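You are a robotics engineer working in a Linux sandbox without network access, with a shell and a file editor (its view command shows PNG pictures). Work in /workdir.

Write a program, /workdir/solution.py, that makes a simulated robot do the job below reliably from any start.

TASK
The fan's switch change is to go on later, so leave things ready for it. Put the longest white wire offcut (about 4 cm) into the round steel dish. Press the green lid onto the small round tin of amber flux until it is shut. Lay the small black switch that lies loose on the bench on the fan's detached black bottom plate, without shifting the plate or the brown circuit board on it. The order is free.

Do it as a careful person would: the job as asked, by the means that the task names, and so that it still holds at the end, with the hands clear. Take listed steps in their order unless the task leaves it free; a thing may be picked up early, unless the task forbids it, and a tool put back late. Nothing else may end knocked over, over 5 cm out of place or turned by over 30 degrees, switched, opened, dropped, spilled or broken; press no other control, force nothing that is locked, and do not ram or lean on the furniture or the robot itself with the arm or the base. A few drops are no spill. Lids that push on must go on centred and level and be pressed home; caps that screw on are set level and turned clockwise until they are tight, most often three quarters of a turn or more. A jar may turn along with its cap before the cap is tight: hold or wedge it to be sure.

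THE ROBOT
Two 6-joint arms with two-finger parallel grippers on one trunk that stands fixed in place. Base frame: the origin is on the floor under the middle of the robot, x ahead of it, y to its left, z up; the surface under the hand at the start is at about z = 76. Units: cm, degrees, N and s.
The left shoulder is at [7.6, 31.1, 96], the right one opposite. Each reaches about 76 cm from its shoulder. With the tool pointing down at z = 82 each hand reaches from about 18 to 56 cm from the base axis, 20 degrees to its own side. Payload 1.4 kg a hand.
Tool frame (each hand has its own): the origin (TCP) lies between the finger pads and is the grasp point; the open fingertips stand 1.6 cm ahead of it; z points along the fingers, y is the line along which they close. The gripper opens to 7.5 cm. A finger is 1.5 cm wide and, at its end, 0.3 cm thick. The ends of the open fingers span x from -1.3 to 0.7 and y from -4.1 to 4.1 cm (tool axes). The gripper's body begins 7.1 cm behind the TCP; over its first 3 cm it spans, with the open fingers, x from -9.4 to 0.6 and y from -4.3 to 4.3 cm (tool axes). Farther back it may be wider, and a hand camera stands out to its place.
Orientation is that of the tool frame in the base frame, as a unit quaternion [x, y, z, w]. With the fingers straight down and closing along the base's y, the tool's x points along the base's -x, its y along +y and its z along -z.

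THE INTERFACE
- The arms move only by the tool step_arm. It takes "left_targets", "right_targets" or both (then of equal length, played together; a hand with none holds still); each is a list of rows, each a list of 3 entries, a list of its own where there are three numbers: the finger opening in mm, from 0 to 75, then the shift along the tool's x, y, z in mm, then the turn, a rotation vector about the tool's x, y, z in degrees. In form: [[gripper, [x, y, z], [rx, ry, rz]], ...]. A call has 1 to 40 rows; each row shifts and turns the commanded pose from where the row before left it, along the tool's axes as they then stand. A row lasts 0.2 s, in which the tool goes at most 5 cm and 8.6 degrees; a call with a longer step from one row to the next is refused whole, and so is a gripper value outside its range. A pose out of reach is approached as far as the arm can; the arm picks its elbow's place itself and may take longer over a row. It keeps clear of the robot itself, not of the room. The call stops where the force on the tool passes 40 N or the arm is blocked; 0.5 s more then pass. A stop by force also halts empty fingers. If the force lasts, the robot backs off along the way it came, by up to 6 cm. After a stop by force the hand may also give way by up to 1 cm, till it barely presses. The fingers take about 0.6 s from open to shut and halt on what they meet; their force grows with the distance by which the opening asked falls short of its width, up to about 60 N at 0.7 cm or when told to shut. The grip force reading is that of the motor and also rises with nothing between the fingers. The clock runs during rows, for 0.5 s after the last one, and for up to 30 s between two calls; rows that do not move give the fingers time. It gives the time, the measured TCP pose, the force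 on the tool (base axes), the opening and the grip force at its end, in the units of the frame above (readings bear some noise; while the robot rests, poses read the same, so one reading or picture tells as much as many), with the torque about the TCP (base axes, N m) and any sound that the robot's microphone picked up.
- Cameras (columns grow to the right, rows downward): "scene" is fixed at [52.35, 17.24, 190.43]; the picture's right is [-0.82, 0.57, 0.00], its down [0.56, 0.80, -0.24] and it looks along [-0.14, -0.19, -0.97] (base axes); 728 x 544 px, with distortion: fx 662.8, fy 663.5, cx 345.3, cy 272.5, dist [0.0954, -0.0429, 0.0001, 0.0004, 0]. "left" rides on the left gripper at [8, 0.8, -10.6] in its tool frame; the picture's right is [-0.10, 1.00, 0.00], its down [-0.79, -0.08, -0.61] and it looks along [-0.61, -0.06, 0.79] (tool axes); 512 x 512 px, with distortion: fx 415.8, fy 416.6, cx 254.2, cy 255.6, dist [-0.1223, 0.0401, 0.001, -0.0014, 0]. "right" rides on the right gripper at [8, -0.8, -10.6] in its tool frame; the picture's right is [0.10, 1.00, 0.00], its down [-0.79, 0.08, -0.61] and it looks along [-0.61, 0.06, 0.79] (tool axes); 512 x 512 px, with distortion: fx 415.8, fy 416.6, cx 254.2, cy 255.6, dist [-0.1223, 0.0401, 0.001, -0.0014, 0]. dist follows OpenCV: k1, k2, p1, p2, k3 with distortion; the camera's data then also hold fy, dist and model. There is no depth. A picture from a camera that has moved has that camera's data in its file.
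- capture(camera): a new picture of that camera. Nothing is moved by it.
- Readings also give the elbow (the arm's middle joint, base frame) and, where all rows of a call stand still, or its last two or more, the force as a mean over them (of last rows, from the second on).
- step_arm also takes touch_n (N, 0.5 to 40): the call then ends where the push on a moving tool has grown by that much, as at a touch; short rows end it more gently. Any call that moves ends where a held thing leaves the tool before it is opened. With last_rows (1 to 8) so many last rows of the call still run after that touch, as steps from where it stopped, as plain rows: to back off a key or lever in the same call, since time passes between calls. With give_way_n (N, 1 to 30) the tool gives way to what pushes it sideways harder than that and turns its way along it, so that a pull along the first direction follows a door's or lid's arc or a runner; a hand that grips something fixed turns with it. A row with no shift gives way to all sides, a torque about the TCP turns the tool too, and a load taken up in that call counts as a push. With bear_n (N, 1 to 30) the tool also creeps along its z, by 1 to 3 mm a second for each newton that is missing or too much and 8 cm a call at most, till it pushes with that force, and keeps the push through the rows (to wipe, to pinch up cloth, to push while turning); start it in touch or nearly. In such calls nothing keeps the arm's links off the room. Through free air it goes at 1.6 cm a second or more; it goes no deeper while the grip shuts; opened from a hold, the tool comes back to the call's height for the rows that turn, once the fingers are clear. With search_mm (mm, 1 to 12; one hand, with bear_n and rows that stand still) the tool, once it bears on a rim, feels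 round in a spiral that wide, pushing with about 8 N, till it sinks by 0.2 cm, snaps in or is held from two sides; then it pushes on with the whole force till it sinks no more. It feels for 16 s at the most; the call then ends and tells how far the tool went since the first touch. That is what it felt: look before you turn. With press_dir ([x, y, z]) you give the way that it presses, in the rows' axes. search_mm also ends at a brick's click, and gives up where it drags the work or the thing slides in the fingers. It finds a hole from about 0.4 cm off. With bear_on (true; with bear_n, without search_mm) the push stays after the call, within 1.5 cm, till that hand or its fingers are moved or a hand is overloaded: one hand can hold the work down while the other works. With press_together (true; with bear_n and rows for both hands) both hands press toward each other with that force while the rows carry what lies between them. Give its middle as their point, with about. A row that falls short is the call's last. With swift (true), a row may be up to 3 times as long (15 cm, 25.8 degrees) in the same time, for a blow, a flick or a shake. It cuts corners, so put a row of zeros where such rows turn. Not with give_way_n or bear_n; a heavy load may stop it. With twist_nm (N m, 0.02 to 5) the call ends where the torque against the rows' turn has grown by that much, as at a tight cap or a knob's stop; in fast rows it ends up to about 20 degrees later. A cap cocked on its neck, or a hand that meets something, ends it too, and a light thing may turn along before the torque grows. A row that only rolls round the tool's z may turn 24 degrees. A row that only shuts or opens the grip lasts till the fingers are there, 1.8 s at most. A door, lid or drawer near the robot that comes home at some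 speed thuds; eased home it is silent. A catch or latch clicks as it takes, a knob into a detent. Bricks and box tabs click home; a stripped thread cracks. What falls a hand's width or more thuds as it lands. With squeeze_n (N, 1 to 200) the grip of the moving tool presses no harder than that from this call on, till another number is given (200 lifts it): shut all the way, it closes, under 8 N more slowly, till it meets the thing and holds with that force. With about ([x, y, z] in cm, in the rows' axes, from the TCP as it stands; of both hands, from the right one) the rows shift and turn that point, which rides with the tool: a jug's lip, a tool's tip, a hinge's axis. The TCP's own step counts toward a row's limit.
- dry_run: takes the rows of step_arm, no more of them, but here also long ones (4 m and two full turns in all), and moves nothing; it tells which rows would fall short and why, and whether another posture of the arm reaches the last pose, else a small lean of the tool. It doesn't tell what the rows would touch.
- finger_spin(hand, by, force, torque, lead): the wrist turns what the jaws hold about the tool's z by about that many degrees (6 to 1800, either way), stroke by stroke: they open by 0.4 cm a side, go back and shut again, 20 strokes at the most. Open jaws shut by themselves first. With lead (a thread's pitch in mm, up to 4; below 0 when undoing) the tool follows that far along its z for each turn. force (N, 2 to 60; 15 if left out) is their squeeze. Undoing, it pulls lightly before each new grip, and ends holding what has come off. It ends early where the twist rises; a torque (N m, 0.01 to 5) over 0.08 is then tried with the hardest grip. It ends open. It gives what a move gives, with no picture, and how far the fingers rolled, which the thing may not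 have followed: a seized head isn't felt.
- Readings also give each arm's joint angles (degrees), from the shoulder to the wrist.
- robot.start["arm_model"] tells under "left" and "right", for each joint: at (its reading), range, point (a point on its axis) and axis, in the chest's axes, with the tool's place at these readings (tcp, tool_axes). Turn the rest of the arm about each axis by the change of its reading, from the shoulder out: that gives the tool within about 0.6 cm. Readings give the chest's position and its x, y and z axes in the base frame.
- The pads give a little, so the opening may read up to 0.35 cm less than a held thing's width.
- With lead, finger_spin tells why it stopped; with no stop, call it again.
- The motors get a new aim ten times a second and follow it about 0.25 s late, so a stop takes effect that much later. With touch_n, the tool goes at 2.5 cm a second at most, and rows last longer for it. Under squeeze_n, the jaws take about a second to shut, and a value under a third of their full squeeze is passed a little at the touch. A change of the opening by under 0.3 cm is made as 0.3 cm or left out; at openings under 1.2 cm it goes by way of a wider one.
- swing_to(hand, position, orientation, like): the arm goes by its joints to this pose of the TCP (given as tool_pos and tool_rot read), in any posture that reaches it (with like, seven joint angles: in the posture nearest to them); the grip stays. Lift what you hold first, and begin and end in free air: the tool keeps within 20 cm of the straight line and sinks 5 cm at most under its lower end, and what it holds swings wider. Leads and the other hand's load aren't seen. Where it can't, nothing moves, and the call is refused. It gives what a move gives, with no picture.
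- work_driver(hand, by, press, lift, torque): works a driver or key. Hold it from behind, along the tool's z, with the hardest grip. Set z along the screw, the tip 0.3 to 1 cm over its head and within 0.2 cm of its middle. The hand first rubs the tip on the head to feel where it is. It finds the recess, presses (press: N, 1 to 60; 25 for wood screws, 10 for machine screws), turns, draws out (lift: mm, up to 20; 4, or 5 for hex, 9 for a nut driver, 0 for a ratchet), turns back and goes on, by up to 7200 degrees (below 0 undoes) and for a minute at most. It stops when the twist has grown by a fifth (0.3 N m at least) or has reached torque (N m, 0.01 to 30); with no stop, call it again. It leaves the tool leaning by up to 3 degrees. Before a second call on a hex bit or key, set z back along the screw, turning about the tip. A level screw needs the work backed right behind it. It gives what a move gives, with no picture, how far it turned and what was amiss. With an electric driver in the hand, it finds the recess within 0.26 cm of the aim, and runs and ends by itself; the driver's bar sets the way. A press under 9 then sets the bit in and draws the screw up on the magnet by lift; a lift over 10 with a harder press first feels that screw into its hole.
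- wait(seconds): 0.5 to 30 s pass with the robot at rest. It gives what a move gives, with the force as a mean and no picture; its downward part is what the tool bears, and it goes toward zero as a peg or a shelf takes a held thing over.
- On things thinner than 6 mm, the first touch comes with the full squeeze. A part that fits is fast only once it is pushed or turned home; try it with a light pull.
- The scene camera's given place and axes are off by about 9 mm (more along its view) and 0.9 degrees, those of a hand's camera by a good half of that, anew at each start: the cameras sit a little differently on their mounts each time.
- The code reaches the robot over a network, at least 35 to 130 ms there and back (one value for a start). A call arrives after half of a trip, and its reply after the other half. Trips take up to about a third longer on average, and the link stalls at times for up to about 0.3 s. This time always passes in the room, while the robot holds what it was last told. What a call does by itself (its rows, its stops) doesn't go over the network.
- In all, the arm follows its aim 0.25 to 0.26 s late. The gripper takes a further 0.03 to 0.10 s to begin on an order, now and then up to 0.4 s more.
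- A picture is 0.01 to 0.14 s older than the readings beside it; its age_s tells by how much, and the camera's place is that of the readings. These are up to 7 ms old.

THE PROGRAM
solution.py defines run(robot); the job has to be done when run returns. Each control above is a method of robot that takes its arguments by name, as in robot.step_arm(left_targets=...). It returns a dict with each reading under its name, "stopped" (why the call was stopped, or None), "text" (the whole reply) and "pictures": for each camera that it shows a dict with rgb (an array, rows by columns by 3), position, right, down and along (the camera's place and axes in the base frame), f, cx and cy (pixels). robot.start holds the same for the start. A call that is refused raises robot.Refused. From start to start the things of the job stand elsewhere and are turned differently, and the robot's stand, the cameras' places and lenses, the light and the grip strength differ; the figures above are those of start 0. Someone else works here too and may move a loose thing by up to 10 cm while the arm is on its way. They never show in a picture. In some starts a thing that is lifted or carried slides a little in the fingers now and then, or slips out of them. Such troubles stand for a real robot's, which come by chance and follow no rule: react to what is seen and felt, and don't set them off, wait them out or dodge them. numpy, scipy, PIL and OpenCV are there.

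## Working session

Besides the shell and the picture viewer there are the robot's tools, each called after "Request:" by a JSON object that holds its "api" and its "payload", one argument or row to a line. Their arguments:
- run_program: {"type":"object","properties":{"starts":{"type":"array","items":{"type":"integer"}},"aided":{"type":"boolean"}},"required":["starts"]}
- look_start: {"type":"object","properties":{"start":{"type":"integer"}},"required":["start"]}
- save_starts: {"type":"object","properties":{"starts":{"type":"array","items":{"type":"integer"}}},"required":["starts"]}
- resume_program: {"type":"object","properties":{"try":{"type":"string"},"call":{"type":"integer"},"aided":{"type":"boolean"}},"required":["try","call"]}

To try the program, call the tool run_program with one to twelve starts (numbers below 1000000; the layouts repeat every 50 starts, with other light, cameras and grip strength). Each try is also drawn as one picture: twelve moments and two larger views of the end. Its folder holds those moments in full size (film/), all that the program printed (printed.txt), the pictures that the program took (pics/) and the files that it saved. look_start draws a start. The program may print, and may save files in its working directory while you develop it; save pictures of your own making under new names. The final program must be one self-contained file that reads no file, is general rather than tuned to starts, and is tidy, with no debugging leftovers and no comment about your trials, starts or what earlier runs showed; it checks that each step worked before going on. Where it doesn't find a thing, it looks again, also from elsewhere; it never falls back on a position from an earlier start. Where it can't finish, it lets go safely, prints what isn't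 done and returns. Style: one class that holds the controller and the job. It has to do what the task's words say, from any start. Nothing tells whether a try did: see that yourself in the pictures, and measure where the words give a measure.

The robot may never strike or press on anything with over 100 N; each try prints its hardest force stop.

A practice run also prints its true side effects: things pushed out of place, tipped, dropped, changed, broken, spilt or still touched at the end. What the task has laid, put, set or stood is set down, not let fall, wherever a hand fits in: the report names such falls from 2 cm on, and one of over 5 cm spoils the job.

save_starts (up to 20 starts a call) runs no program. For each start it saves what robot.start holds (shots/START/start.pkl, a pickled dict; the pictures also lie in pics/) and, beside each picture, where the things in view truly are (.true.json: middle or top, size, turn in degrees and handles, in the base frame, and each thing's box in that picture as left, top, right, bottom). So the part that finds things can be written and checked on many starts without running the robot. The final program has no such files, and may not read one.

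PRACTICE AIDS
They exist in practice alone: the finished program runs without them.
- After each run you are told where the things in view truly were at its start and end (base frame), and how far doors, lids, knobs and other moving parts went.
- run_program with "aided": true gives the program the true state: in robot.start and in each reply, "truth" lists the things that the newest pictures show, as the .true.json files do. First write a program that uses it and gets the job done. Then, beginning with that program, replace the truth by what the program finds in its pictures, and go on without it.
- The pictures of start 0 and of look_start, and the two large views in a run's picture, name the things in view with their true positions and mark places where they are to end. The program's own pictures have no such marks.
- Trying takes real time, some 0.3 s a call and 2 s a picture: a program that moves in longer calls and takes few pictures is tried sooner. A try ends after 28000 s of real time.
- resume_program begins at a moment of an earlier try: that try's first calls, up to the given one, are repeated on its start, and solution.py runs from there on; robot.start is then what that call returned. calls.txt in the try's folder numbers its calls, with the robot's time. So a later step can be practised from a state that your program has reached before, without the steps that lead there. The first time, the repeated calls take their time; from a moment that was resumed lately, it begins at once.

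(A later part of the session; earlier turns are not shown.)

Request:
{"api": "run_program", "payload": {
  "starts": [3013,3016,3017,3018,3020,3021,3022,3023,3024,3025,3026,3028],
  "aided": true
}}

```text
start 3013: the program ran to its end; ended at 220 s after 195 calls; force stops 0; side effects: none; picture: runs/042_start3013/film.png
truly, at the start (base frame, cm): white wire offcut middle [35.2, 8.7, 76.2], turned 78.0 degrees; screw dish middle [55.0, 17.0, 78.1], turned -90.0 degrees; flux tin lid middle [32.4, -20.1, 76.4], turned -64.0 degrees; flux tin middle [36.3, -4.8, 76.9], turned 28.0 degrees; new power switch middle [44.5, -16.9, 76.7], turned -30.0 degrees; fan bottom plate middle [60.4, -16.4, 78.7], turned -68.0 degrees; new power switch button middle [45.9, -17.7, 76.4], slid to -0.0 (shut 0.0, open 0.3); worn power switch button middle [58.1, -27.8, 80.7], slid to -0.0 (shut 0.0, open 0.3); worn power switch middle [58.9, -26.4, 80.5], turned -118.0 degrees; power strip switch middle [34.0, -48.5, 80.0], turned to 12.0 degrees (shut -12.0, open 12.0); fan speed slider middle [60.5, -26.9, 81.2], slid to 0.0 (shut 0.0, open 0.5); red battery connector middle [61.1, -17.2, 80.7], turned -68.0 degrees; soldering iron switch middle [24.9, -48.5, 80.0], turned to -12.0 degrees (shut -12.0, open 12.0); charger lead middle [51.5, -41.1, 77.8]; fan control board middle [61.9, -22.9, 80.7], turned -118.0 degrees; red battery wire middle [62.3, -16.0, 81.5]
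truly, at the end (base frame, cm): white wire offcut middle [54.4, 17.2, 77.6], turned 166.0 degrees; screw dish middle [55.0, 17.0, 78.1], turned -90.0 degrees; flux tin lid middle [36.2, -4.7, 77.6], turned -46.0 degrees; new power switch middle [55.6, -13.1, 80.7], turned 18.0 degrees; fan bottom plate middle [60.4, -16.4, 78.7], turned -68.0 degrees; soldering iron switch middle [24.9, -48.5, 80.0], turned to -12.0 degrees (shut -12.0, open 12.0); soldering iron plug middle [25.3, -55.8, 81.0], turned -90.0 degrees; torch charging plug middle [28.8, -40.1, 79.7], turned -90.0 degrees; power strip switch middle [34.0, -48.5, 80.0], turned to 12.0 degrees (shut -12.0, open 12.0); torch slider middle [23.1, -40.5, 79.2], slid to 0.0 (shut 0.0, open 0.7); power strip plug middle [34.3, -55.8, 81.0], turned -90.0 degrees; yellow torch middle [24.9, -40.5, 77.5], turned -90.0 degrees; power strip cord middle [44.5, -48.5, 79.0]; charger lead middle [51.5, -41.1, 77.8]; red meter lead middle [50.3, 35.4, 76.3]; soldering iron cord middle [36.4, -59.6, 66.2]
truly, parts that move: new power switch button slides from 0 (shut) to 3 (open) mm: -0 at the start, -0 to -0 on the way, -0 at the end; worn power switch button slides from 0 (shut) to 3 (open) mm: -0 at the start, -0 to -0 on the way, -0 at the end; power strip switch turns from -12 (shut) to 12 (open) degrees: 12 at the start, 12 to 12 on the way, 12 at the end; fan speed slider slides from 0 (shut) to 5 (open) mm: 0 at the start, 0 to 0 on the way, 0 at the end; soldering iron switch turns from -12 (shut) to 12 (open) degrees: -12 at the start, -12 to -12 on the way, -12 at the end; torch slider slides from 0 (shut) to 7 (open) mm: 0 at the start, 0 to 0 on the way, 0 at the end; night lamp slider slides from 0 (shut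) to 5 (open) mm: 0 at the start, 0 to 0 on the way, 0 at the end
Done.
["10:the wire isn't where it was"] t 219.7 calls 196 real 216

start 3016: the program ran to its end; ended at 188 s after 181 calls; force stops 0; side effects: none; picture: runs/042_start3016/film.png
truly, at the start (base frame, cm): white wire offcut middle [47.5, 5.9, 76.2], turned -93.0 degrees; screw dish middle [55.0, 22.0, 78.1], turned -90.0 degrees; flux tin lid middle [23.7, -10.3, 76.4], turned 169.0 degrees; flux tin middle [35.2, 1.1, 76.9], turned -19.0 degrees; new power switch middle [44.1, -13.9, 76.7], turned -152.0 degrees; fan bottom plate middle [60.4, -11.4, 78.7], turned -68.0 degrees; new power switch button middle [42.7, -14.7, 76.4], slid to -0.0 (shut 0.0, open 0.3); torch charging plug middle [28.8, -35.1, 79.7], turned -90.0 degrees; torch slider middle [23.1, -35.5, 79.2], slid to 0.0 (shut 0.0, open 0.7); yellow torch middle [24.9, -35.5, 77.5], turned -90.0 degrees; worn power switch button middle [58.1, -22.8, 80.7], slid to -0.0 (shut 0.0, open 0.3); worn power switch middle [58.9, -21.4, 80.5], turned -118.0 degrees; red battery connector middle [61.1, -12.2, 80.7], turned -68.0 degrees; red battery wire middle [62.3, -11.0, 81.5]; black battery wire middle [61.1, -8.8, 79.6]; fan speed slider middle [60.5, -21.9, 81.2], slid to 0.0 (shut 0.0, open 0.5)
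truly, at the end (base frame, cm): white wire offcut middle [53.9, 22.0, 77.6], turned -8.0 degrees; screw dish middle [55.0, 22.0, 78.1], turned -90.0 degrees; flux tin lid middle [35.1, 1.1, 77.6], turned -167.0 degrees; flux tin middle [35.1, 1.1, 76.9], turned -18.0 degrees; new power switch middle [55.8, -8.1, 80.7], turned -156.0 degrees; fan bottom plate middle [60.4, -11.4, 78.7], turned -68.0 degrees; soldering iron plug middle [25.3, -50.8, 81.0], turned -90.0 degrees; soldering iron switch middle [24.9, -43.5, 80.0], turned to -12.0 degrees (shut -12.0, open 12.0); power strip plug middle [34.3, -50.8, 81.0], turned -90.0 degrees; power strip switch middle [34.1, -43.5, 80.0], turned to 12.0 degrees (shut -12.0, open 12.0); torch charging plug middle [28.8, -35.1, 79.7], turned -90.0 degrees; torch slider middle [23.1, -35.5, 79.2], slid to 0.0 (shut 0.0, open 0.7); yellow torch middle [24.9, -35.5, 77.5], turned -90.0 degrees; power strip cord middle [44.5, -43.5, 79.0]; red meter lead middle [50.3, 40.4, 76.3]; charger lead middle [51.5, -36.1, 77.8]
truly, parts that move: new power switch button slides from 0 (shut) to 3 (open) mm: -0 at the start, -0 to -0 on the way, -0 at the end; torch slider slides from 0 (shut) to 7 (open) mm: 0 at the start, 0 to 0 on the way, 0 at the end; worn power switch button slides from 0 (shut) to 3 (open) mm: -0 at the start, -0 to -0 on the way, -0 at the end; fan speed slider slides from 0 (shut) to 5 (open) mm: 0 at the start, 0 to 0 on the way, 0 at the end; soldering iron switch turns from -12 (shut) to 12 (open) degrees: -12 at the start, -12 to -12 on the way, -12 at the end; power strip switch turns from -12 (shut) to 12 (open) degrees: 12 at the start, 12 to 12 on the way, 12 at the end; night lamp slider slides from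 0 (shut) to 5 (open) mm: 0 at the start, 0 to 0 on the way, 0 at the end
Done.
[] t 188.1 calls 182 real 190

start 3017: the program ran to its end; ended at 184 s after 169 calls; force stops 0; side effects: none; picture: runs/042_start3017/film.png
truly, at the start (base frame, cm): white wire offcut middle [43.0, 16.4, 76.2], turned -159.0 degrees; screw dish middle [55.0, 22.0, 78.1], turned -90.0 degrees; flux tin lid middle [40.5, -4.7, 76.4], turned 37.0 degrees; flux tin middle [29.3, 1.5, 76.9], turned -48.0 degrees; new power switch middle [29.5, -12.3, 76.7], turned 147.0 degrees; fan bottom plate middle [60.4, -11.4, 78.7], turned -68.0 degrees; new power switch button middle [28.2, -11.4, 76.4], slid to -0.0 (shut 0.0, open 0.3); torch charging plug middle [28.8, -35.1, 79.7], turned -90.0 degrees; torch slider middle [23.1, -35.5, 79.2], slid to 0.0 (shut 0.0, open 0.7); yellow torch middle [24.9, -35.5, 77.5], turned -90.0 degrees; worn power switch button middle [58.1, -22.8, 80.7], slid to -0.0 (shut 0.0, open 0.3); worn power switch middle [58.9, -21.4, 80.5], turned -118.0 degrees; red battery connector middle [61.1, -12.2, 80.7], turned -68.0 degrees; red battery wire middle [62.3, -11.0, 81.5]; black battery wire middle [61.1, -8.9, 79.6]; fan control board middle [61.9, -17.9, 80.7], turned -118.0 degrees
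truly, at the end (base frame, cm): white wire offcut middle [54.1, 22.4, 77.6], turned 169.0 degrees; screw dish middle [55.0, 22.0, 78.1], turned -90.0 degrees; flux tin lid middle [29.3, 1.5, 77.6], turned 33.0 degrees; flux tin middle [29.3, 1.5, 76.9], turned -48.0 degrees; new power switch middle [55.7, -8.0, 80.7], turned 25.0 degrees; fan bottom plate middle [60.4, -11.4, 78.7], turned -68.0 degrees; soldering iron plug middle [25.3, -50.8, 81.0], turned -90.0 degrees; soldering iron switch middle [24.9, -43.5, 80.0], turned to -12.0 degrees (shut -12.0, open 12.0); power strip plug middle [34.3, -50.8, 81.0], turned -90.0 degrees; power strip switch middle [34.0, -43.5, 80.0], turned to 12.0 degrees (shut -12.0, open 12.0); torch charging plug middle [28.8, -35.1, 79.7], turned -90.0 degrees; torch slider middle [23.1, -35.5, 79.2], slid to 0.0 (shut 0.0, open 0.7); yellow torch middle [24.9, -35.5, 77.5], turned -90.0 degrees; power strip cord middle [44.5, -43.5, 79.0]; red meter lead middle [50.3, 40.4, 76.3]; charger lead middle [51.5, -36.1, 77.8]
truly, parts that move: new power switch button slides from 0 (shut) to 3 (open) mm: -0 at the start, -0 to -0 on the way, -0 at the end; torch slider slides from 0 (shut) to 7 (open) mm: 0 at the start, 0 to 0 on the way, 0 at the end; worn power switch button slides from 0 (shut) to 3 (open) mm: -0 at the start, -0 to -0 on the way, -0 at the end; soldering iron switch turns from -12 (shut) to 12 (open) degrees: -12 at the start, -12 to -12 on the way, -12 at the end; power strip switch turns from -12 (shut) to 12 (open) degrees: 12 at the start, 12 to 12 on the way, 12 at the end; night lamp slider slides from 0 (shut) to 5 (open) mm: 0 at the start, 0 to 0 on the way, 0 at the end
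Done.
[] t 183.9 calls 170 real 189

start 3018: the program ran to its end; ended at 193 s after 176 calls; force stops 0; side effects: none; picture: runs/042_start3018/film.png
truly, at the start (base frame, cm): white wire offcut middle [44.0, 12.1, 76.2], turned 154.0 degrees; screw dish middle [55.0, 22.0, 78.1], turned -90.0 degrees; flux tin lid middle [38.8, 2.9, 76.4], turned -7.0 degrees; flux tin middle [25.2, -1.4, 76.9], turned -142.0 degrees; new power switch middle [37.6, -20.8, 76.7], turned 102.0 degrees; fan bottom plate middle [60.4, -11.4, 78.7], turned -68.0 degrees; new power switch button middle [37.3, -19.2, 76.4], slid to -0.0 (shut 0.0, open 0.3); torch charging plug middle [28.8, -35.1, 79.7], turned -90.0 degrees; yellow torch middle [24.9, -35.5, 77.5], turned -90.0 degrees; red meter lead middle [50.3, 40.4, 76.3]; worn power switch button middle [58.1, -22.8, 80.7], slid to -0.0 (shut 0.0, open 0.3); power strip switch middle [34.0, -43.5, 80.0], turned to 12.0 degrees (shut -12.0, open 12.0); worn power switch middle [58.9, -21.4, 80.5], turned -118.0 degrees; red battery connector middle [61.1, -12.2, 80.7], turned -68.0 degrees; black meter lead middle [52.5, 58.3, 76.3]; red battery wire middle [62.3, -11.0, 81.5]
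truly, at the end (base frame, cm): white wire offcut middle [54.4, 22.7, 77.6], turned 171.0 degrees; screw dish middle [55.0, 22.0, 78.1], turned -90.0 degrees; flux tin lid middle [25.2, -1.4, 77.6], turned 6.0 degrees; flux tin middle [25.2, -1.4, 76.9], turned -142.0 degrees; new power switch middle [55.4, -7.8, 80.7], turned 19.0 degrees; fan bottom plate middle [60.4, -11.4, 78.7], turned -68.0 degrees; soldering iron plug middle [25.3, -50.8, 81.0], turned -90.0 degrees; soldering iron switch middle [24.9, -43.5, 80.0], turned to -12.0 degrees (shut -12.0, open 12.0); power strip plug middle [34.3, -50.8, 81.0], turned -90.0 degrees; power strip switch middle [34.0, -43.5, 80.0], turned to 12.0 degrees (shut -12.0, open 12.0); torch charging plug middle [28.8, -35.1, 79.7], turned -90.0 degrees; torch slider middle [23.1, -35.5, 79.2], slid to 0.0 (shut 0.0, open 0.7); yellow torch middle [24.9, -35.5, 77.5], turned -90.0 degrees; power strip cord middle [44.5, -43.5, 79.0]; red meter lead middle [50.3, 40.4, 76.3]; charger lead middle [51.5, -36.1, 77.8]
truly, parts that move: new power switch button slides from 0 (shut) to 3 (open) mm: -0 at the start, -0 to -0 on the way, -0 at the end; worn power switch button slides from 0 (shut) to 3 (open) mm: -0 at the start, -0 to -0 on the way, -0 at the end; power strip switch turns from -12 (shut) to 12 (open) degrees: 12 at the start, 12 to 12 on the way, 12 at the end; soldering iron switch turns from -12 (shut) to 12 (open) degrees: -12 at the start, -12 to -12 on the way, -12 at the end; torch slider slides from 0 (shut) to 7 (open) mm: 0 at the start, 0 to 0 on the way, 0 at the end; night lamp slider slides from 0 (shut) to 5 (open) mm: 0 at the start, 0 to 0 on the way, 0 at the end
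Done.
[] t 193.1 calls 177 real 190

start 3020: the program ran to its end; ended at 216 s after 180 calls; force stops 0; side effects: none; picture: runs/042_start3020/film.png
truly, at the start (base frame, cm): white wire offcut middle [41.5, 19.3, 76.2], turned 104.0 degrees; screw dish middle [55.0, 22.0, 78.1], turned -90.0 degrees; flux tin lid middle [37.3, 6.5, 76.4], turned -22.0 degrees; flux tin middle [23.0, 9.6, 76.9], turned -78.0 degrees; new power switch middle [28.0, -7.8, 76.7], turned 142.0 degrees; fan bottom plate middle [60.4, -11.4, 78.7], turned -68.0 degrees; new power switch button middle [26.8, -6.8, 76.4], slid to -0.0 (shut 0.0, open 0.3); torch charging plug middle [28.8, -35.1, 79.7], turned -90.0 degrees; torch slider middle [23.1, -35.5, 79.2], slid to 0.0 (shut 0.0, open 0.7); red meter lead middle [50.3, 40.4, 76.3]; yellow torch middle [24.9, -35.5, 77.5], turned -90.0 degrees; teal cross screwdriver middle [64.3, 16.2, 77.4], turned 38.0 degrees; red meter probe middle [59.9, 42.5, 76.6], turned 180.0 degrees; soldering iron switch middle [24.9, -43.5, 80.0], turned to -12.0 degrees (shut -12.0, open 12.0); worn power switch button middle [58.1, -22.8, 80.7], slid to -0.0 (shut 0.0, open 0.3); solder wire middle [64.8, 12.5, 76.7]
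truly, at the end (base frame, cm): white wire offcut middle [54.1, 22.2, 77.6], turned 169.0 degrees; screw dish middle [55.0, 22.0, 78.1], turned -90.0 degrees; flux tin lid middle [23.0, 9.6, 77.6], turned -38.0 degrees; flux tin middle [23.0, 9.6, 76.9], turned -77.0 degrees; new power switch middle [55.2, -8.6, 80.7], turned 25.0 degrees; fan bottom plate middle [60.4, -11.4, 78.7], turned -68.0 degrees; soldering iron plug middle [25.3, -50.8, 81.0], turned -90.0 degrees; soldering iron switch middle [24.9, -43.5, 80.0], turned to -12.0 degrees (shut -12.0, open 12.0); power strip plug middle [34.3, -50.8, 81.0], turned -90.0 degrees; power strip switch middle [34.0, -43.5, 80.0], turned to 12.0 degrees (shut -12.0, open 12.0); torch charging plug middle [28.8, -35.1, 79.7], turned -90.0 degrees; torch slider middle [23.1, -35.5, 79.2], slid to 0.0 (shut 0.0, open 0.7); yellow torch middle [24.9, -35.5, 77.5], turned -90.0 degrees; power strip cord middle [44.5, -43.5, 79.0]; red meter lead middle [50.3, 40.4, 76.3]; soldering iron cord middle [36.4, -54.6, 66.2]
truly, parts that move: new power switch button slides from 0 (shut) to 3 (open) mm: -0 at the start, -0 to -0 on the way, -0 at the end; torch slider slides from 0 (shut) to 7 (open) mm: 0 at the start, 0 to 0 on the way, 0 at the end; soldering iron switch turns from -12 (shut) to 12 (open) degrees: -12 at the start, -12 to -12 on the way, -12 at the end; worn power switch button slides from 0 (shut) to 3 (open) mm: -0 at the start, -0 to -0 on the way, -0 at the end; voltmeter dial turns from 0 (shut) to 90 (open) degrees: 0 at the start, 0 to 0 on the way, 0 at the end; power strip switch turns from -12 (shut) to 12 (open) degrees: 12 at the start, 12 to 12 on the way, 12 at the end; night lamp slider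 slides from 0 (shut) to 5 (open) mm: 0 at the start, 0 to 0 on the way, 0 at the end
Done.
["57:the switch isn't where it was"] t 215.9 calls 181 real 217

start 3021: the program ran to its end; ended at 184 s after 181 calls; force stops 0; side effects: none; picture: runs/042_start3021/film.png
truly, at the start (base frame, cm): white wire offcut middle [43.7, 20.2, 76.2], turned 108.0 degrees; screw dish middle [55.0, 22.0, 78.1], turned -90.0 degrees; flux tin lid middle [30.4, -16.5, 76.4], turned -159.0 degrees; flux tin middle [41.6, -6.3, 76.9], turned 25.0 degrees; new power switch middle [34.1, -1.5, 76.7], turned 25.0 degrees; fan bottom plate middle [60.4, -11.4, 78.7], turned -68.0 degrees; new power switch button middle [35.6, -0.8, 76.4], slid to -0.0 (shut 0.0, open 0.3); torch charging plug middle [28.8, -35.1, 79.7], turned -90.0 degrees; torch slider middle [23.1, -35.5, 79.2], slid to 0.0 (shut 0.0, open 0.7); yellow torch middle [24.9, -35.5, 77.5], turned -90.0 degrees; red meter lead middle [50.3, 40.4, 76.3]; worn power switch button middle [58.1, -22.8, 80.7], slid to -0.0 (shut 0.0, open 0.3); worn power switch middle [58.9, -21.4, 80.5], turned -118.0 degrees; red battery connector middle [61.1, -12.2, 80.7], turned -68.0 degrees; soldering iron switch middle [24.9, -43.5, 80.0], turned to -12.0 degrees (shut -12.0, open 12.0); black battery wire middle [61.1, -8.8, 79.6]
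truly, at the end (base frame, cm): white wire offcut middle [54.3, 22.4, 77.6], turned 171.0 degrees; screw dish middle [55.0, 22.0, 78.1], turned -90.0 degrees; flux tin lid middle [41.7, -6.3, 77.6], turned -154.0 degrees; new power switch middle [55.4, -8.0, 80.7], turned 26.0 degrees; fan bottom plate middle [60.4, -11.4, 78.7], turned -68.0 degrees; soldering iron plug middle [25.3, -50.8, 81.0], turned -90.0 degrees; soldering iron switch middle [24.9, -43.5, 80.0], turned to -12.0 degrees (shut -12.0, open 12.0); power strip plug middle [34.3, -50.8, 81.0], turned -90.0 degrees; power strip switch middle [34.1, -43.5, 80.0], turned to 12.0 degrees (shut -12.0, open 12.0); torch charging plug middle [28.8, -35.1, 79.7], turned -90.0 degrees; torch slider middle [23.1, -35.5, 79.2], slid to 0.0 (shut 0.0, open 0.7); yellow torch middle [24.9, -35.5, 77.5], turned -90.0 degrees; power strip cord middle [44.5, -43.5, 79.0]; red meter lead middle [50.3, 40.4, 76.3]; charger lead middle [51.5, -36.1, 77.8]; soldering iron cord middle [36.4, -54.6, 66.2]
truly, parts that move: new power switch button slides from 0 (shut) to 3 (open) mm: -0 at the start, -0 to -0 on the way, -0 at the end; torch slider slides from 0 (shut) to 7 (open) mm: 0 at the start, 0 to 0 on the way, 0 at the end; worn power switch button slides from 0 (shut) to 3 (open) mm: -0 at the start, -0 to -0 on the way, -0 at the end; soldering iron switch turns from -12 (shut) to 12 (open) degrees: -12 at the start, -12 to -12 on the way, -12 at the end; voltmeter dial turns from 0 (shut) to 90 (open) degrees: 0 at the start, 0 to 0 on the way, 0 at the end; power strip switch turns from -12 (shut) to 12 (open) degrees: 12 at the start, 12 to 12 on the way, 12 at the end; fan speed slider slides from 0 (shut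) to 5 (open) mm: 0 at the start, 0 to 0 on the way, 0 at the end; night lamp slider slides from 0 (shut) to 5 (open) mm: 0 at the start, 0 to 0 on the way, 0 at the end
Done.
[] t 184.0 calls 182 real 184

start 3022: the program ran to its end; ended at 185 s after 177 calls; force stops 0; side effects: none; picture: runs/042_start3022/film.png
truly, at the start (base frame, cm): white wire offcut middle [43.3, 18.7, 76.2], turned -48.0 degrees; screw dish middle [55.0, 22.0, 78.1], turned -90.0 degrees; flux tin lid middle [26.9, -11.1, 76.4], turned -48.0 degrees; flux tin middle [31.9, 12.9, 76.9], turned 37.0 degrees; new power switch middle [36.0, -13.8, 76.7], turned 125.0 degrees; fan bottom plate middle [60.4, -11.4, 78.7], turned -68.0 degrees; new power switch button middle [35.1, -12.5, 76.4], slid to -0.0 (shut 0.0, open 0.3); torch charging plug middle [28.8, -35.1, 79.7], turned -90.0 degrees; torch slider middle [23.1, -35.5, 79.2], slid to 0.0 (shut 0.0, open 0.7); red meter lead middle [50.3, 40.4, 76.3]; yellow torch middle [24.9, -35.5, 77.5], turned -90.0 degrees; black meter lead middle [52.5, 58.3, 76.3]; red battery connector middle [61.1, -12.2, 80.7], turned -68.0 degrees; voltmeter dial middle [58.6, 50.0, 79.3], turned to 0.0 degrees (shut 0.0, open 90.0); black battery wire middle [61.1, -8.9, 79.6]; red battery wire middle [62.3, -11.0, 81.5]
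truly, at the end (base frame, cm): white wire offcut middle [54.3, 22.0, 77.6], turned -11.0 degrees; screw dish middle [55.0, 22.0, 78.1], turned -90.0 degrees; flux tin lid middle [32.0, 12.9, 77.6], turned -11.0 degrees; flux tin middle [32.0, 12.9, 76.9], turned 39.0 degrees; new power switch middle [55.1, -8.5, 80.7], turned 26.0 degrees; fan bottom plate middle [60.4, -11.4, 78.7], turned -68.0 degrees; soldering iron plug middle [25.3, -50.8, 81.0], turned -90.0 degrees; soldering iron switch middle [24.9, -43.5, 80.0], turned to -12.0 degrees (shut -12.0, open 12.0); power strip plug middle [34.3, -50.8, 81.0], turned -90.0 degrees; power strip switch middle [34.0, -43.5, 80.0], turned to 12.0 degrees (shut -12.0, open 12.0); torch slider middle [23.1, -35.5, 79.2], slid to 0.0 (shut 0.0, open 0.7); torch charging plug middle [28.8, -35.1, 79.7], turned -90.0 degrees; yellow torch middle [24.9, -35.5, 77.5], turned -90.0 degrees; power strip cord middle [44.5, -43.5, 79.0]; red meter lead middle [50.3, 40.4, 76.3]; soldering iron cord middle [36.4, -54.6, 66.2]
truly, parts that move: new power switch button slides from 0 (shut) to 3 (open) mm: -0 at the start, -0 to -0 on the way, -0 at the end; torch slider slides from 0 (shut) to 7 (open) mm: 0 at the start, 0 to 0 on the way, 0 at the end; voltmeter dial turns from 0 (shut) to 90 (open) degrees: 0 at the start, 0 to 0 on the way, 0 at the end; soldering iron switch turns from -12 (shut) to 12 (open) degrees: -12 at the start, -12 to -12 on the way, -12 at the end; power strip switch turns from -12 (shut) to 12 (open) degrees: 12 at the start, 12 to 12 on the way, 12 at the end; worn power switch button slides from 0 (shut) to 3 (open) mm: -0 at the start, -0 to -0 on the way, -0 at the end; night lamp slider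 slides from 0 (shut) to 5 (open) mm: 0 at the start, 0 to 0 on the way, 0 at the end
Done.
[] t 184.9 calls 178 real 183

start 3023: the program ran to its end; ended at 187 s after 165 calls; force stops 0; side effects: none; picture: runs/042_start3023/film.png
truly, at the start (base frame, cm): white wire offcut middle [43.8, 7.2, 76.2], turned 90.0 degrees; screw dish middle [55.0, 27.0, 78.1], turned -90.0 degrees; flux tin lid middle [23.6, -9.1, 76.4], turned 58.0 degrees; flux tin middle [29.0, 25.4, 76.9], turned -24.0 degrees; new power switch middle [39.3, -12.0, 76.7], turned -28.0 degrees; fan bottom plate middle [60.4, -6.4, 78.7], turned -68.0 degrees; new power switch button middle [40.7, -12.8, 76.4], slid to -0.0 (shut 0.0, open 0.3); yellow torch middle [24.9, -30.5, 77.5], turned -90.0 degrees; power strip switch middle [34.0, -38.5, 80.0], turned to 12.0 degrees (shut -12.0, open 12.0); worn power switch button middle [58.1, -17.8, 80.7], slid to -0.0 (shut 0.0, open 0.3); teal cross screwdriver middle [64.3, 21.2, 77.4], turned 38.0 degrees; worn power switch middle [58.9, -16.4, 80.5], turned -118.0 degrees; red battery connector middle [61.1, -7.2, 80.7], turned -68.0 degrees; fan speed slider middle [60.5, -16.9, 81.2], slid to 0.0 (shut 0.0, open 0.5); black battery wire middle [61.1, -3.9, 79.6]; red battery wire middle [62.3, -6.0, 81.5]
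truly, at the end (base frame, cm): white wire offcut middle [54.3, 27.2, 77.6], turned 180.0 degrees; screw dish middle [55.0, 27.0, 78.1], turned -90.0 degrees; flux tin lid middle [29.0, 25.4, 77.6], turned 112.0 degrees; flux tin middle [29.0, 25.4, 76.9], turned -26.0 degrees; new power switch middle [55.2, -3.3, 80.7], turned 27.0 degrees; fan bottom plate middle [60.4, -6.4, 78.7], turned -68.0 degrees; soldering iron plug middle [25.3, -45.8, 81.0], turned -90.0 degrees; power strip plug middle [34.3, -45.8, 81.0], turned -90.0 degrees; soldering iron switch middle [24.9, -38.5, 80.0], turned to -12.0 degrees (shut -12.0, open 12.0); power strip switch middle [34.0, -38.5, 80.0], turned to 12.0 degrees (shut -12.0, open 12.0); torch charging plug middle [28.8, -30.1, 79.7], turned -90.0 degrees; torch slider middle [23.1, -30.5, 79.2], slid to 0.0 (shut 0.0, open 0.7); yellow torch middle [24.9, -30.5, 77.5], turned -90.0 degrees; power strip cord middle [44.5, -38.5, 79.0]; red meter lead middle [50.3, 45.4, 76.3]; soldering iron cord middle [36.4, -49.6, 66.2]
truly, parts that move: new power switch button slides from 0 (shut) to 3 (open) mm: -0 at the start, -0 to -0 on the way, -0 at the end; power strip switch turns from -12 (shut) to 12 (open) degrees: 12 at the start, 12 to 12 on the way, 12 at the end; worn power switch button slides from 0 (shut) to 3 (open) mm: -0 at the start, -0 to -0 on the way, -0 at the end; fan speed slider slides from 0 (shut) to 5 (open) mm: 0 at the start, 0 to 0 on the way, 0 at the end; soldering iron switch turns from -12 (shut) to 12 (open) degrees: -12 at the start, -12 to -12 on the way, -12 at the end; torch slider slides from 0 (shut) to 7 (open) mm: 0 at the start, 0 to 0 on the way, 0 at the end; night lamp slider slides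 from 0 (shut) to 5 (open) mm: 0 at the start, 0 to 0 on the way, 0 at the end
Done.
[] t 186.6 calls 166 real 186

start 3024: the program ran to its end; ended at 209 s after 190 calls; force stops 0; side effects: none; picture: runs/042_start3024/film.png
truly, at the start (base frame, cm): white wire offcut middle [50.3, 4.1, 76.2], turned 115.0 degrees; screw dish middle [60.0, 17.0, 78.1], turned -90.0 degrees; flux tin lid middle [33.2, -10.7, 76.4], turned 9.0 degrees; flux tin middle [37.4, 5.5, 76.9], turned 16.0 degrees; new power switch middle [41.0, -11.5, 76.7], turned 29.0 degrees; fan bottom plate middle [65.4, -16.4, 78.7], turned -68.0 degrees; new power switch button middle [42.4, -10.7, 76.4], slid to -0.0 (shut 0.0, open 0.3); torch charging plug middle [33.8, -40.1, 79.7], turned -90.0 degrees; yellow torch middle [29.9, -40.5, 77.5], turned -90.0 degrees; power strip switch middle [39.0, -48.5, 80.0], turned to 12.0 degrees (shut -12.0, open 12.0); worn power switch button middle [63.1, -27.8, 80.7], slid to -0.0 (shut 0.0, open 0.3); worn power switch middle [63.9, -26.4, 80.5], turned -118.0 degrees; red battery connector middle [66.1, -17.2, 80.7], turned -68.0 degrees; black battery wire middle [66.1, -13.9, 79.6]; red battery wire middle [67.3, -16.0, 81.5]; fan control board middle [66.9, -22.9, 80.7], turned -118.0 degrees
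truly, at the end (base frame, cm): white wire offcut middle [59.3, 17.4, 77.6], turned 167.0 degrees; screw dish middle [60.0, 17.0, 78.1], turned -90.0 degrees; flux tin lid middle [37.4, 5.5, 77.6], turned 24.0 degrees; new power switch middle [60.3, -13.9, 80.7], turned 24.0 degrees; fan bottom plate middle [65.4, -16.4, 78.7], turned -68.0 degrees; soldering iron switch middle [29.9, -48.5, 80.0], turned to -12.0 degrees (shut -12.0, open 12.0); soldering iron plug middle [30.3, -55.8, 81.0], turned -90.0 degrees; torch slider middle [28.1, -40.5, 79.2], slid to 0.0 (shut 0.0, open 0.7); torch charging plug middle [33.8, -40.1, 79.7], turned -90.0 degrees; yellow torch middle [29.9, -40.5, 77.5], turned -90.0 degrees; power strip switch middle [39.0, -48.5, 80.0], turned to 12.0 degrees (shut -12.0, open 12.0); power strip plug middle [39.3, -55.8, 81.0], turned -90.0 degrees; power strip cord middle [49.5, -48.5, 79.0]; charger lead middle [56.5, -41.1, 77.8]; soldering iron cord middle [41.4, -59.6, 66.2]; red meter lead middle [55.3, 35.4, 76.3]
truly, parts that move: new power switch button slides from 0 (shut) to 3 (open) mm: -0 at the start, -0 to -0 on the way, -0 at the end; power strip switch turns from -12 (shut) to 12 (open) degrees: 12 at the start, 12 to 12 on the way, 12 at the end; worn power switch button slides from 0 (shut) to 3 (open) mm: -0 at the start, -0 to -0 on the way, -0 at the end; torch slider slides from 0 (shut) to 7 (open) mm: 0 at the start, 0 to 0 on the way, 0 at the end; night lamp slider slides from 0 (shut) to 5 (open) mm: 0 at the start, 0 to 0 on the way, 0 at the end; soldering iron switch turns from -12 (shut) to 12 (open) degrees: -12 at the start, -12 to -12 on the way, -12 at the end
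Done.
["10:the wire isn't where it was"] t 208.9 calls 191 real 207

start 3025: the program ran to its end; ended at 186 s after 175 calls; force stops 0; side effects: none; picture: runs/042_start3025/film.png
truly, at the start (base frame, cm): white wire offcut middle [43.2, 4.2, 76.2], turned -72.0 degrees; screw dish middle [55.0, 22.0, 78.1], turned -90.0 degrees; flux tin lid middle [30.7, -13.9, 76.4], turned 132.0 degrees; flux tin middle [27.8, -1.5, 76.9], turned 166.0 degrees; new power switch middle [42.0, -3.4, 76.7], turned -84.0 degrees; fan bottom plate middle [60.4, -11.4, 78.7], turned -68.0 degrees; new power switch button middle [42.2, -5.0, 76.4], slid to -0.0 (shut 0.0, open 0.3); yellow torch middle [24.9, -35.5, 77.5], turned -90.0 degrees; red meter lead middle [50.3, 40.4, 76.3]; worn power switch button middle [58.1, -22.8, 80.7], slid to -0.0 (shut 0.0, open 0.3); worn power switch middle [58.9, -21.4, 80.5], turned -118.0 degrees; red battery connector middle [61.1, -12.2, 80.7], turned -68.0 degrees; fan speed slider middle [60.5, -21.9, 81.2], slid to 0.0 (shut 0.0, open 0.5); black meter lead middle [52.5, 58.3, 76.3]; red battery wire middle [62.3, -11.0, 81.5]; black battery wire middle [61.1, -8.9, 79.6]
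truly, at the end (base frame, cm): white wire offcut middle [53.7, 21.9, 77.6], turned -9.0 degrees; screw dish middle [55.0, 22.0, 78.1], turned -90.0 degrees; flux tin lid middle [27.8, -1.5, 77.6], turned 151.0 degrees; flux tin middle [27.8, -1.5, 76.9], turned 166.0 degrees; new power switch middle [56.8, -7.7, 80.7], turned -159.0 degrees; fan bottom plate middle [60.4, -11.4, 78.7], turned -68.0 degrees; soldering iron plug middle [25.3, -50.8, 81.0], turned -90.0 degrees; soldering iron switch middle [24.9, -43.5, 80.0], turned to -12.0 degrees (shut -12.0, open 12.0); power strip plug middle [34.3, -50.8, 81.0], turned -90.0 degrees; power strip switch middle [34.0, -43.5, 80.0], turned to 12.0 degrees (shut -12.0, open 12.0); torch charging plug middle [28.8, -35.1, 79.7], turned -90.0 degrees; torch slider middle [23.1, -35.5, 79.2], slid to 0.0 (shut 0.0, open 0.7); yellow torch middle [24.9, -35.5, 77.5], turned -90.0 degrees; power strip cord middle [44.5, -43.5, 79.0]; red meter lead middle [50.3, 40.4, 76.3]; soldering iron cord middle [36.4, -54.6, 66.2]
truly, parts that move: new power switch button slides from 0 (shut) to 3 (open) mm: -0 at the start, -0 to -0 on the way, -0 at the end; worn power switch button slides from 0 (shut) to 3 (open) mm: -0 at the start, -0 to -0 on the way, -0 at the end; fan speed slider slides from 0 (shut) to 5 (open) mm: 0 at the start, 0 to 0 on the way, 0 at the end; voltmeter dial turns from 0 (shut) to 90 (open) degrees: 0 at the start, 0 to 0 on the way, 0 at the end; soldering iron switch turns from -12 (shut) to 12 (open) degrees: -12 at the start, -12 to -12 on the way, -12 at the end; power strip switch turns from -12 (shut) to 12 (open) degrees: 12 at the start, 12 to 12 on the way, 12 at the end; torch slider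 slides from 0 (shut) to 7 (open) mm: 0 at the start, 0 to 0 on the way, 0 at the end; night lamp slider slides from 0 (shut) to 5 (open) mm: 0 at the start, 0 to 0 on the way, 0 at the end
Done.
[] t 185.7 calls 176 real 189

start 3026: the program ran to its end; ended at 185 s after 171 calls; force stops 0; side effects: none; picture: runs/042_start3026/film.png
truly, at the start (base frame, cm): white wire offcut middle [35.5, 10.3, 76.2], turned -160.0 degrees; screw dish middle [55.0, 22.0, 78.1], turned -90.0 degrees; flux tin lid middle [27.0, -18.4, 76.4], turned -121.0 degrees; flux tin middle [35.9, 4.0, 76.9], turned -120.0 degrees; new power switch middle [37.3, -16.3, 76.7], turned -76.0 degrees; fan bottom plate middle [60.4, -11.4, 78.7], turned -68.0 degrees; new power switch button middle [37.7, -17.9, 76.4], slid to -0.0 (shut 0.0, open 0.3); yellow torch middle [24.9, -35.5, 77.5], turned -90.0 degrees; soldering iron switch middle [24.9, -43.5, 80.0], turned to -12.0 degrees (shut -12.0, open 12.0); power strip switch middle [34.0, -43.5, 80.0], turned to 12.0 degrees (shut -12.0, open 12.0); worn power switch button middle [58.1, -22.8, 80.7], slid to -0.0 (shut 0.0, open 0.3); worn power switch middle [58.9, -21.4, 80.5], turned -118.0 degrees; fan speed slider middle [60.5, -21.9, 81.2], slid to 0.0 (shut 0.0, open 0.5); charger lead middle [51.5, -36.1, 77.8]; red battery connector middle [61.1, -12.2, 80.7], turned -68.0 degrees; power strip cord middle [44.5, -43.5, 79.0]
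truly, at the end (base frame, cm): white wire offcut middle [54.1, 22.2, 77.6], turned 171.0 degrees; screw dish middle [55.0, 22.0, 78.1], turned -90.0 degrees; flux tin lid middle [36.0, 3.9, 77.6], turned -100.0 degrees; flux tin middle [36.0, 3.9, 76.9], turned -121.0 degrees; new power switch middle [55.4, -8.5, 80.7], turned 17.0 degrees; fan bottom plate middle [60.4, -11.4, 78.7], turned -68.0 degrees; soldering iron plug middle [25.3, -50.8, 81.0], turned -90.0 degrees; soldering iron switch middle [24.9, -43.5, 80.0], turned to -12.0 degrees (shut -12.0, open 12.0); power strip plug middle [34.3, -50.8, 81.0], turned -90.0 degrees; power strip switch middle [34.0, -43.5, 80.0], turned to 12.0 degrees (shut -12.0, open 12.0); torch charging plug middle [28.8, -35.1, 79.7], turned -90.0 degrees; torch slider middle [23.1, -35.5, 79.2], slid to 0.0 (shut 0.0, open 0.7); yellow torch middle [24.9, -35.5, 77.5], turned -90.0 degrees; power strip cord middle [44.5, -43.5, 79.0]; red meter lead middle [50.3, 40.4, 76.3]; charger lead middle [51.5, -36.1, 77.8]
truly, parts that move: new power switch button slides from 0 (shut) to 3 (open) mm: -0 at the start, -0 to -0 on the way, -0 at the end; soldering iron switch turns from -12 (shut) to 12 (open) degrees: -12 at the start, -12 to -12 on the way, -12 at the end; power strip switch turns from -12 (shut) to 12 (open) degrees: 12 at the start, 12 to 12 on the way, 12 at the end; worn power switch button slides from 0 (shut) to 3 (open) mm: -0 at the start, -0 to -0 on the way, -0 at the end; fan speed slider slides from 0 (shut) to 5 (open) mm: 0 at the start, 0 to 0 on the way, 0 at the end; torch slider slides from 0 (shut) to 7 (open) mm: 0 at the start, 0 to 0 on the way, 0 at the end; night lamp slider slides from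 0 (shut) to 5 (open) mm: 0 at the start, 0 to 0 on the way, 0 at the end
Done.
[] t 185.2 calls 172 real 182

start 3028: the program ran to its end; ended at 186 s after 169 calls; force stops 0; side effects: none; picture: runs/042_start3028/film.png
truly, at the start (base frame, cm): white wire offcut middle [36.4, 12.8, 76.2], turned -11.0 degrees; screw dish middle [55.0, 22.0, 78.1], turned -90.0 degrees; flux tin lid middle [31.7, -11.3, 76.4], turned 5.0 degrees; flux tin middle [26.2, 17.3, 76.9], turned -70.0 degrees; new power switch middle [34.3, -1.2, 76.7], turned -124.0 degrees; fan bottom plate middle [60.4, -11.4, 78.7], turned -68.0 degrees; new power switch button middle [33.4, -2.5, 76.4], slid to -0.0 (shut 0.0, open 0.3); torch charging plug middle [28.8, -35.1, 79.7], turned -90.0 degrees; torch slider middle [23.1, -35.5, 79.2], slid to 0.0 (shut 0.0, open 0.7); yellow torch middle [24.9, -35.5, 77.5], turned -90.0 degrees; teal cross screwdriver middle [64.3, 16.2, 77.4], turned 38.0 degrees; red battery connector middle [61.1, -12.2, 80.7], turned -68.0 degrees; worn power switch middle [58.9, -21.4, 80.5], turned -118.0 degrees; black battery wire middle [61.1, -8.8, 79.6]; red meter lead middle [50.3, 40.4, 76.3]; red battery wire middle [62.3, -11.0, 81.5]
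truly, at the end (base frame, cm): white wire offcut middle [53.9, 21.9, 77.6], turned -5.0 degrees; screw dish middle [55.0, 22.0, 78.1], turned -90.0 degrees; flux tin lid middle [26.2, 17.3, 77.6], turned 30.0 degrees; flux tin middle [26.2, 17.3, 76.9], turned -70.0 degrees; new power switch middle [56.3, -7.7, 80.7], turned -155.0 degrees; fan bottom plate middle [60.4, -11.4, 78.7], turned -68.0 degrees; soldering iron plug middle [25.3, -50.8, 81.0], turned -90.0 degrees; soldering iron switch middle [24.9, -43.5, 80.0], turned to -12.0 degrees (shut -12.0, open 12.0); power strip plug middle [34.3, -50.8, 81.0], turned -90.0 degrees; power strip switch middle [34.1, -43.5, 80.0], turned to 12.0 degrees (shut -12.0, open 12.0); torch charging plug middle [28.8, -35.1, 79.7], turned -90.0 degrees; torch slider middle [23.1, -35.5, 79.2], slid to 0.0 (shut 0.0, open 0.7); yellow torch middle [24.9, -35.5, 77.5], turned -90.0 degrees; power strip cord middle [44.5, -43.5, 79.0]; red meter lead middle [50.3, 40.4, 76.3]; charger lead middle [51.5, -36.1, 77.8]
truly, parts that move: new power switch button slides from 0 (shut) to 3 (open) mm: -0 at the start, -0 to 0.1 on the way, -0 at the end; torch slider slides from 0 (shut) to 7 (open) mm: 0 at the start, 0 to 0 on the way, 0 at the end; voltmeter dial turns from 0 (shut) to 90 (open) degrees: 0 at the start, 0 to 0 on the way, 0 at the end; soldering iron switch turns from -12 (shut) to 12 (open) degrees: -12 at the start, -12 to -12 on the way, -12 at the end; power strip switch turns from -12 (shut) to 12 (open) degrees: 12 at the start, 12 to 12 on the way, 12 at the end; night lamp slider slides from 0 (shut) to 5 (open) mm: 0 at the start, 0 to 0 on the way, 0 at the end
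Done.
[] t 185.5 calls 170 real 181
```

```bash
cd /workdir && cp -r src src_v8
```

```text
(no output)
```

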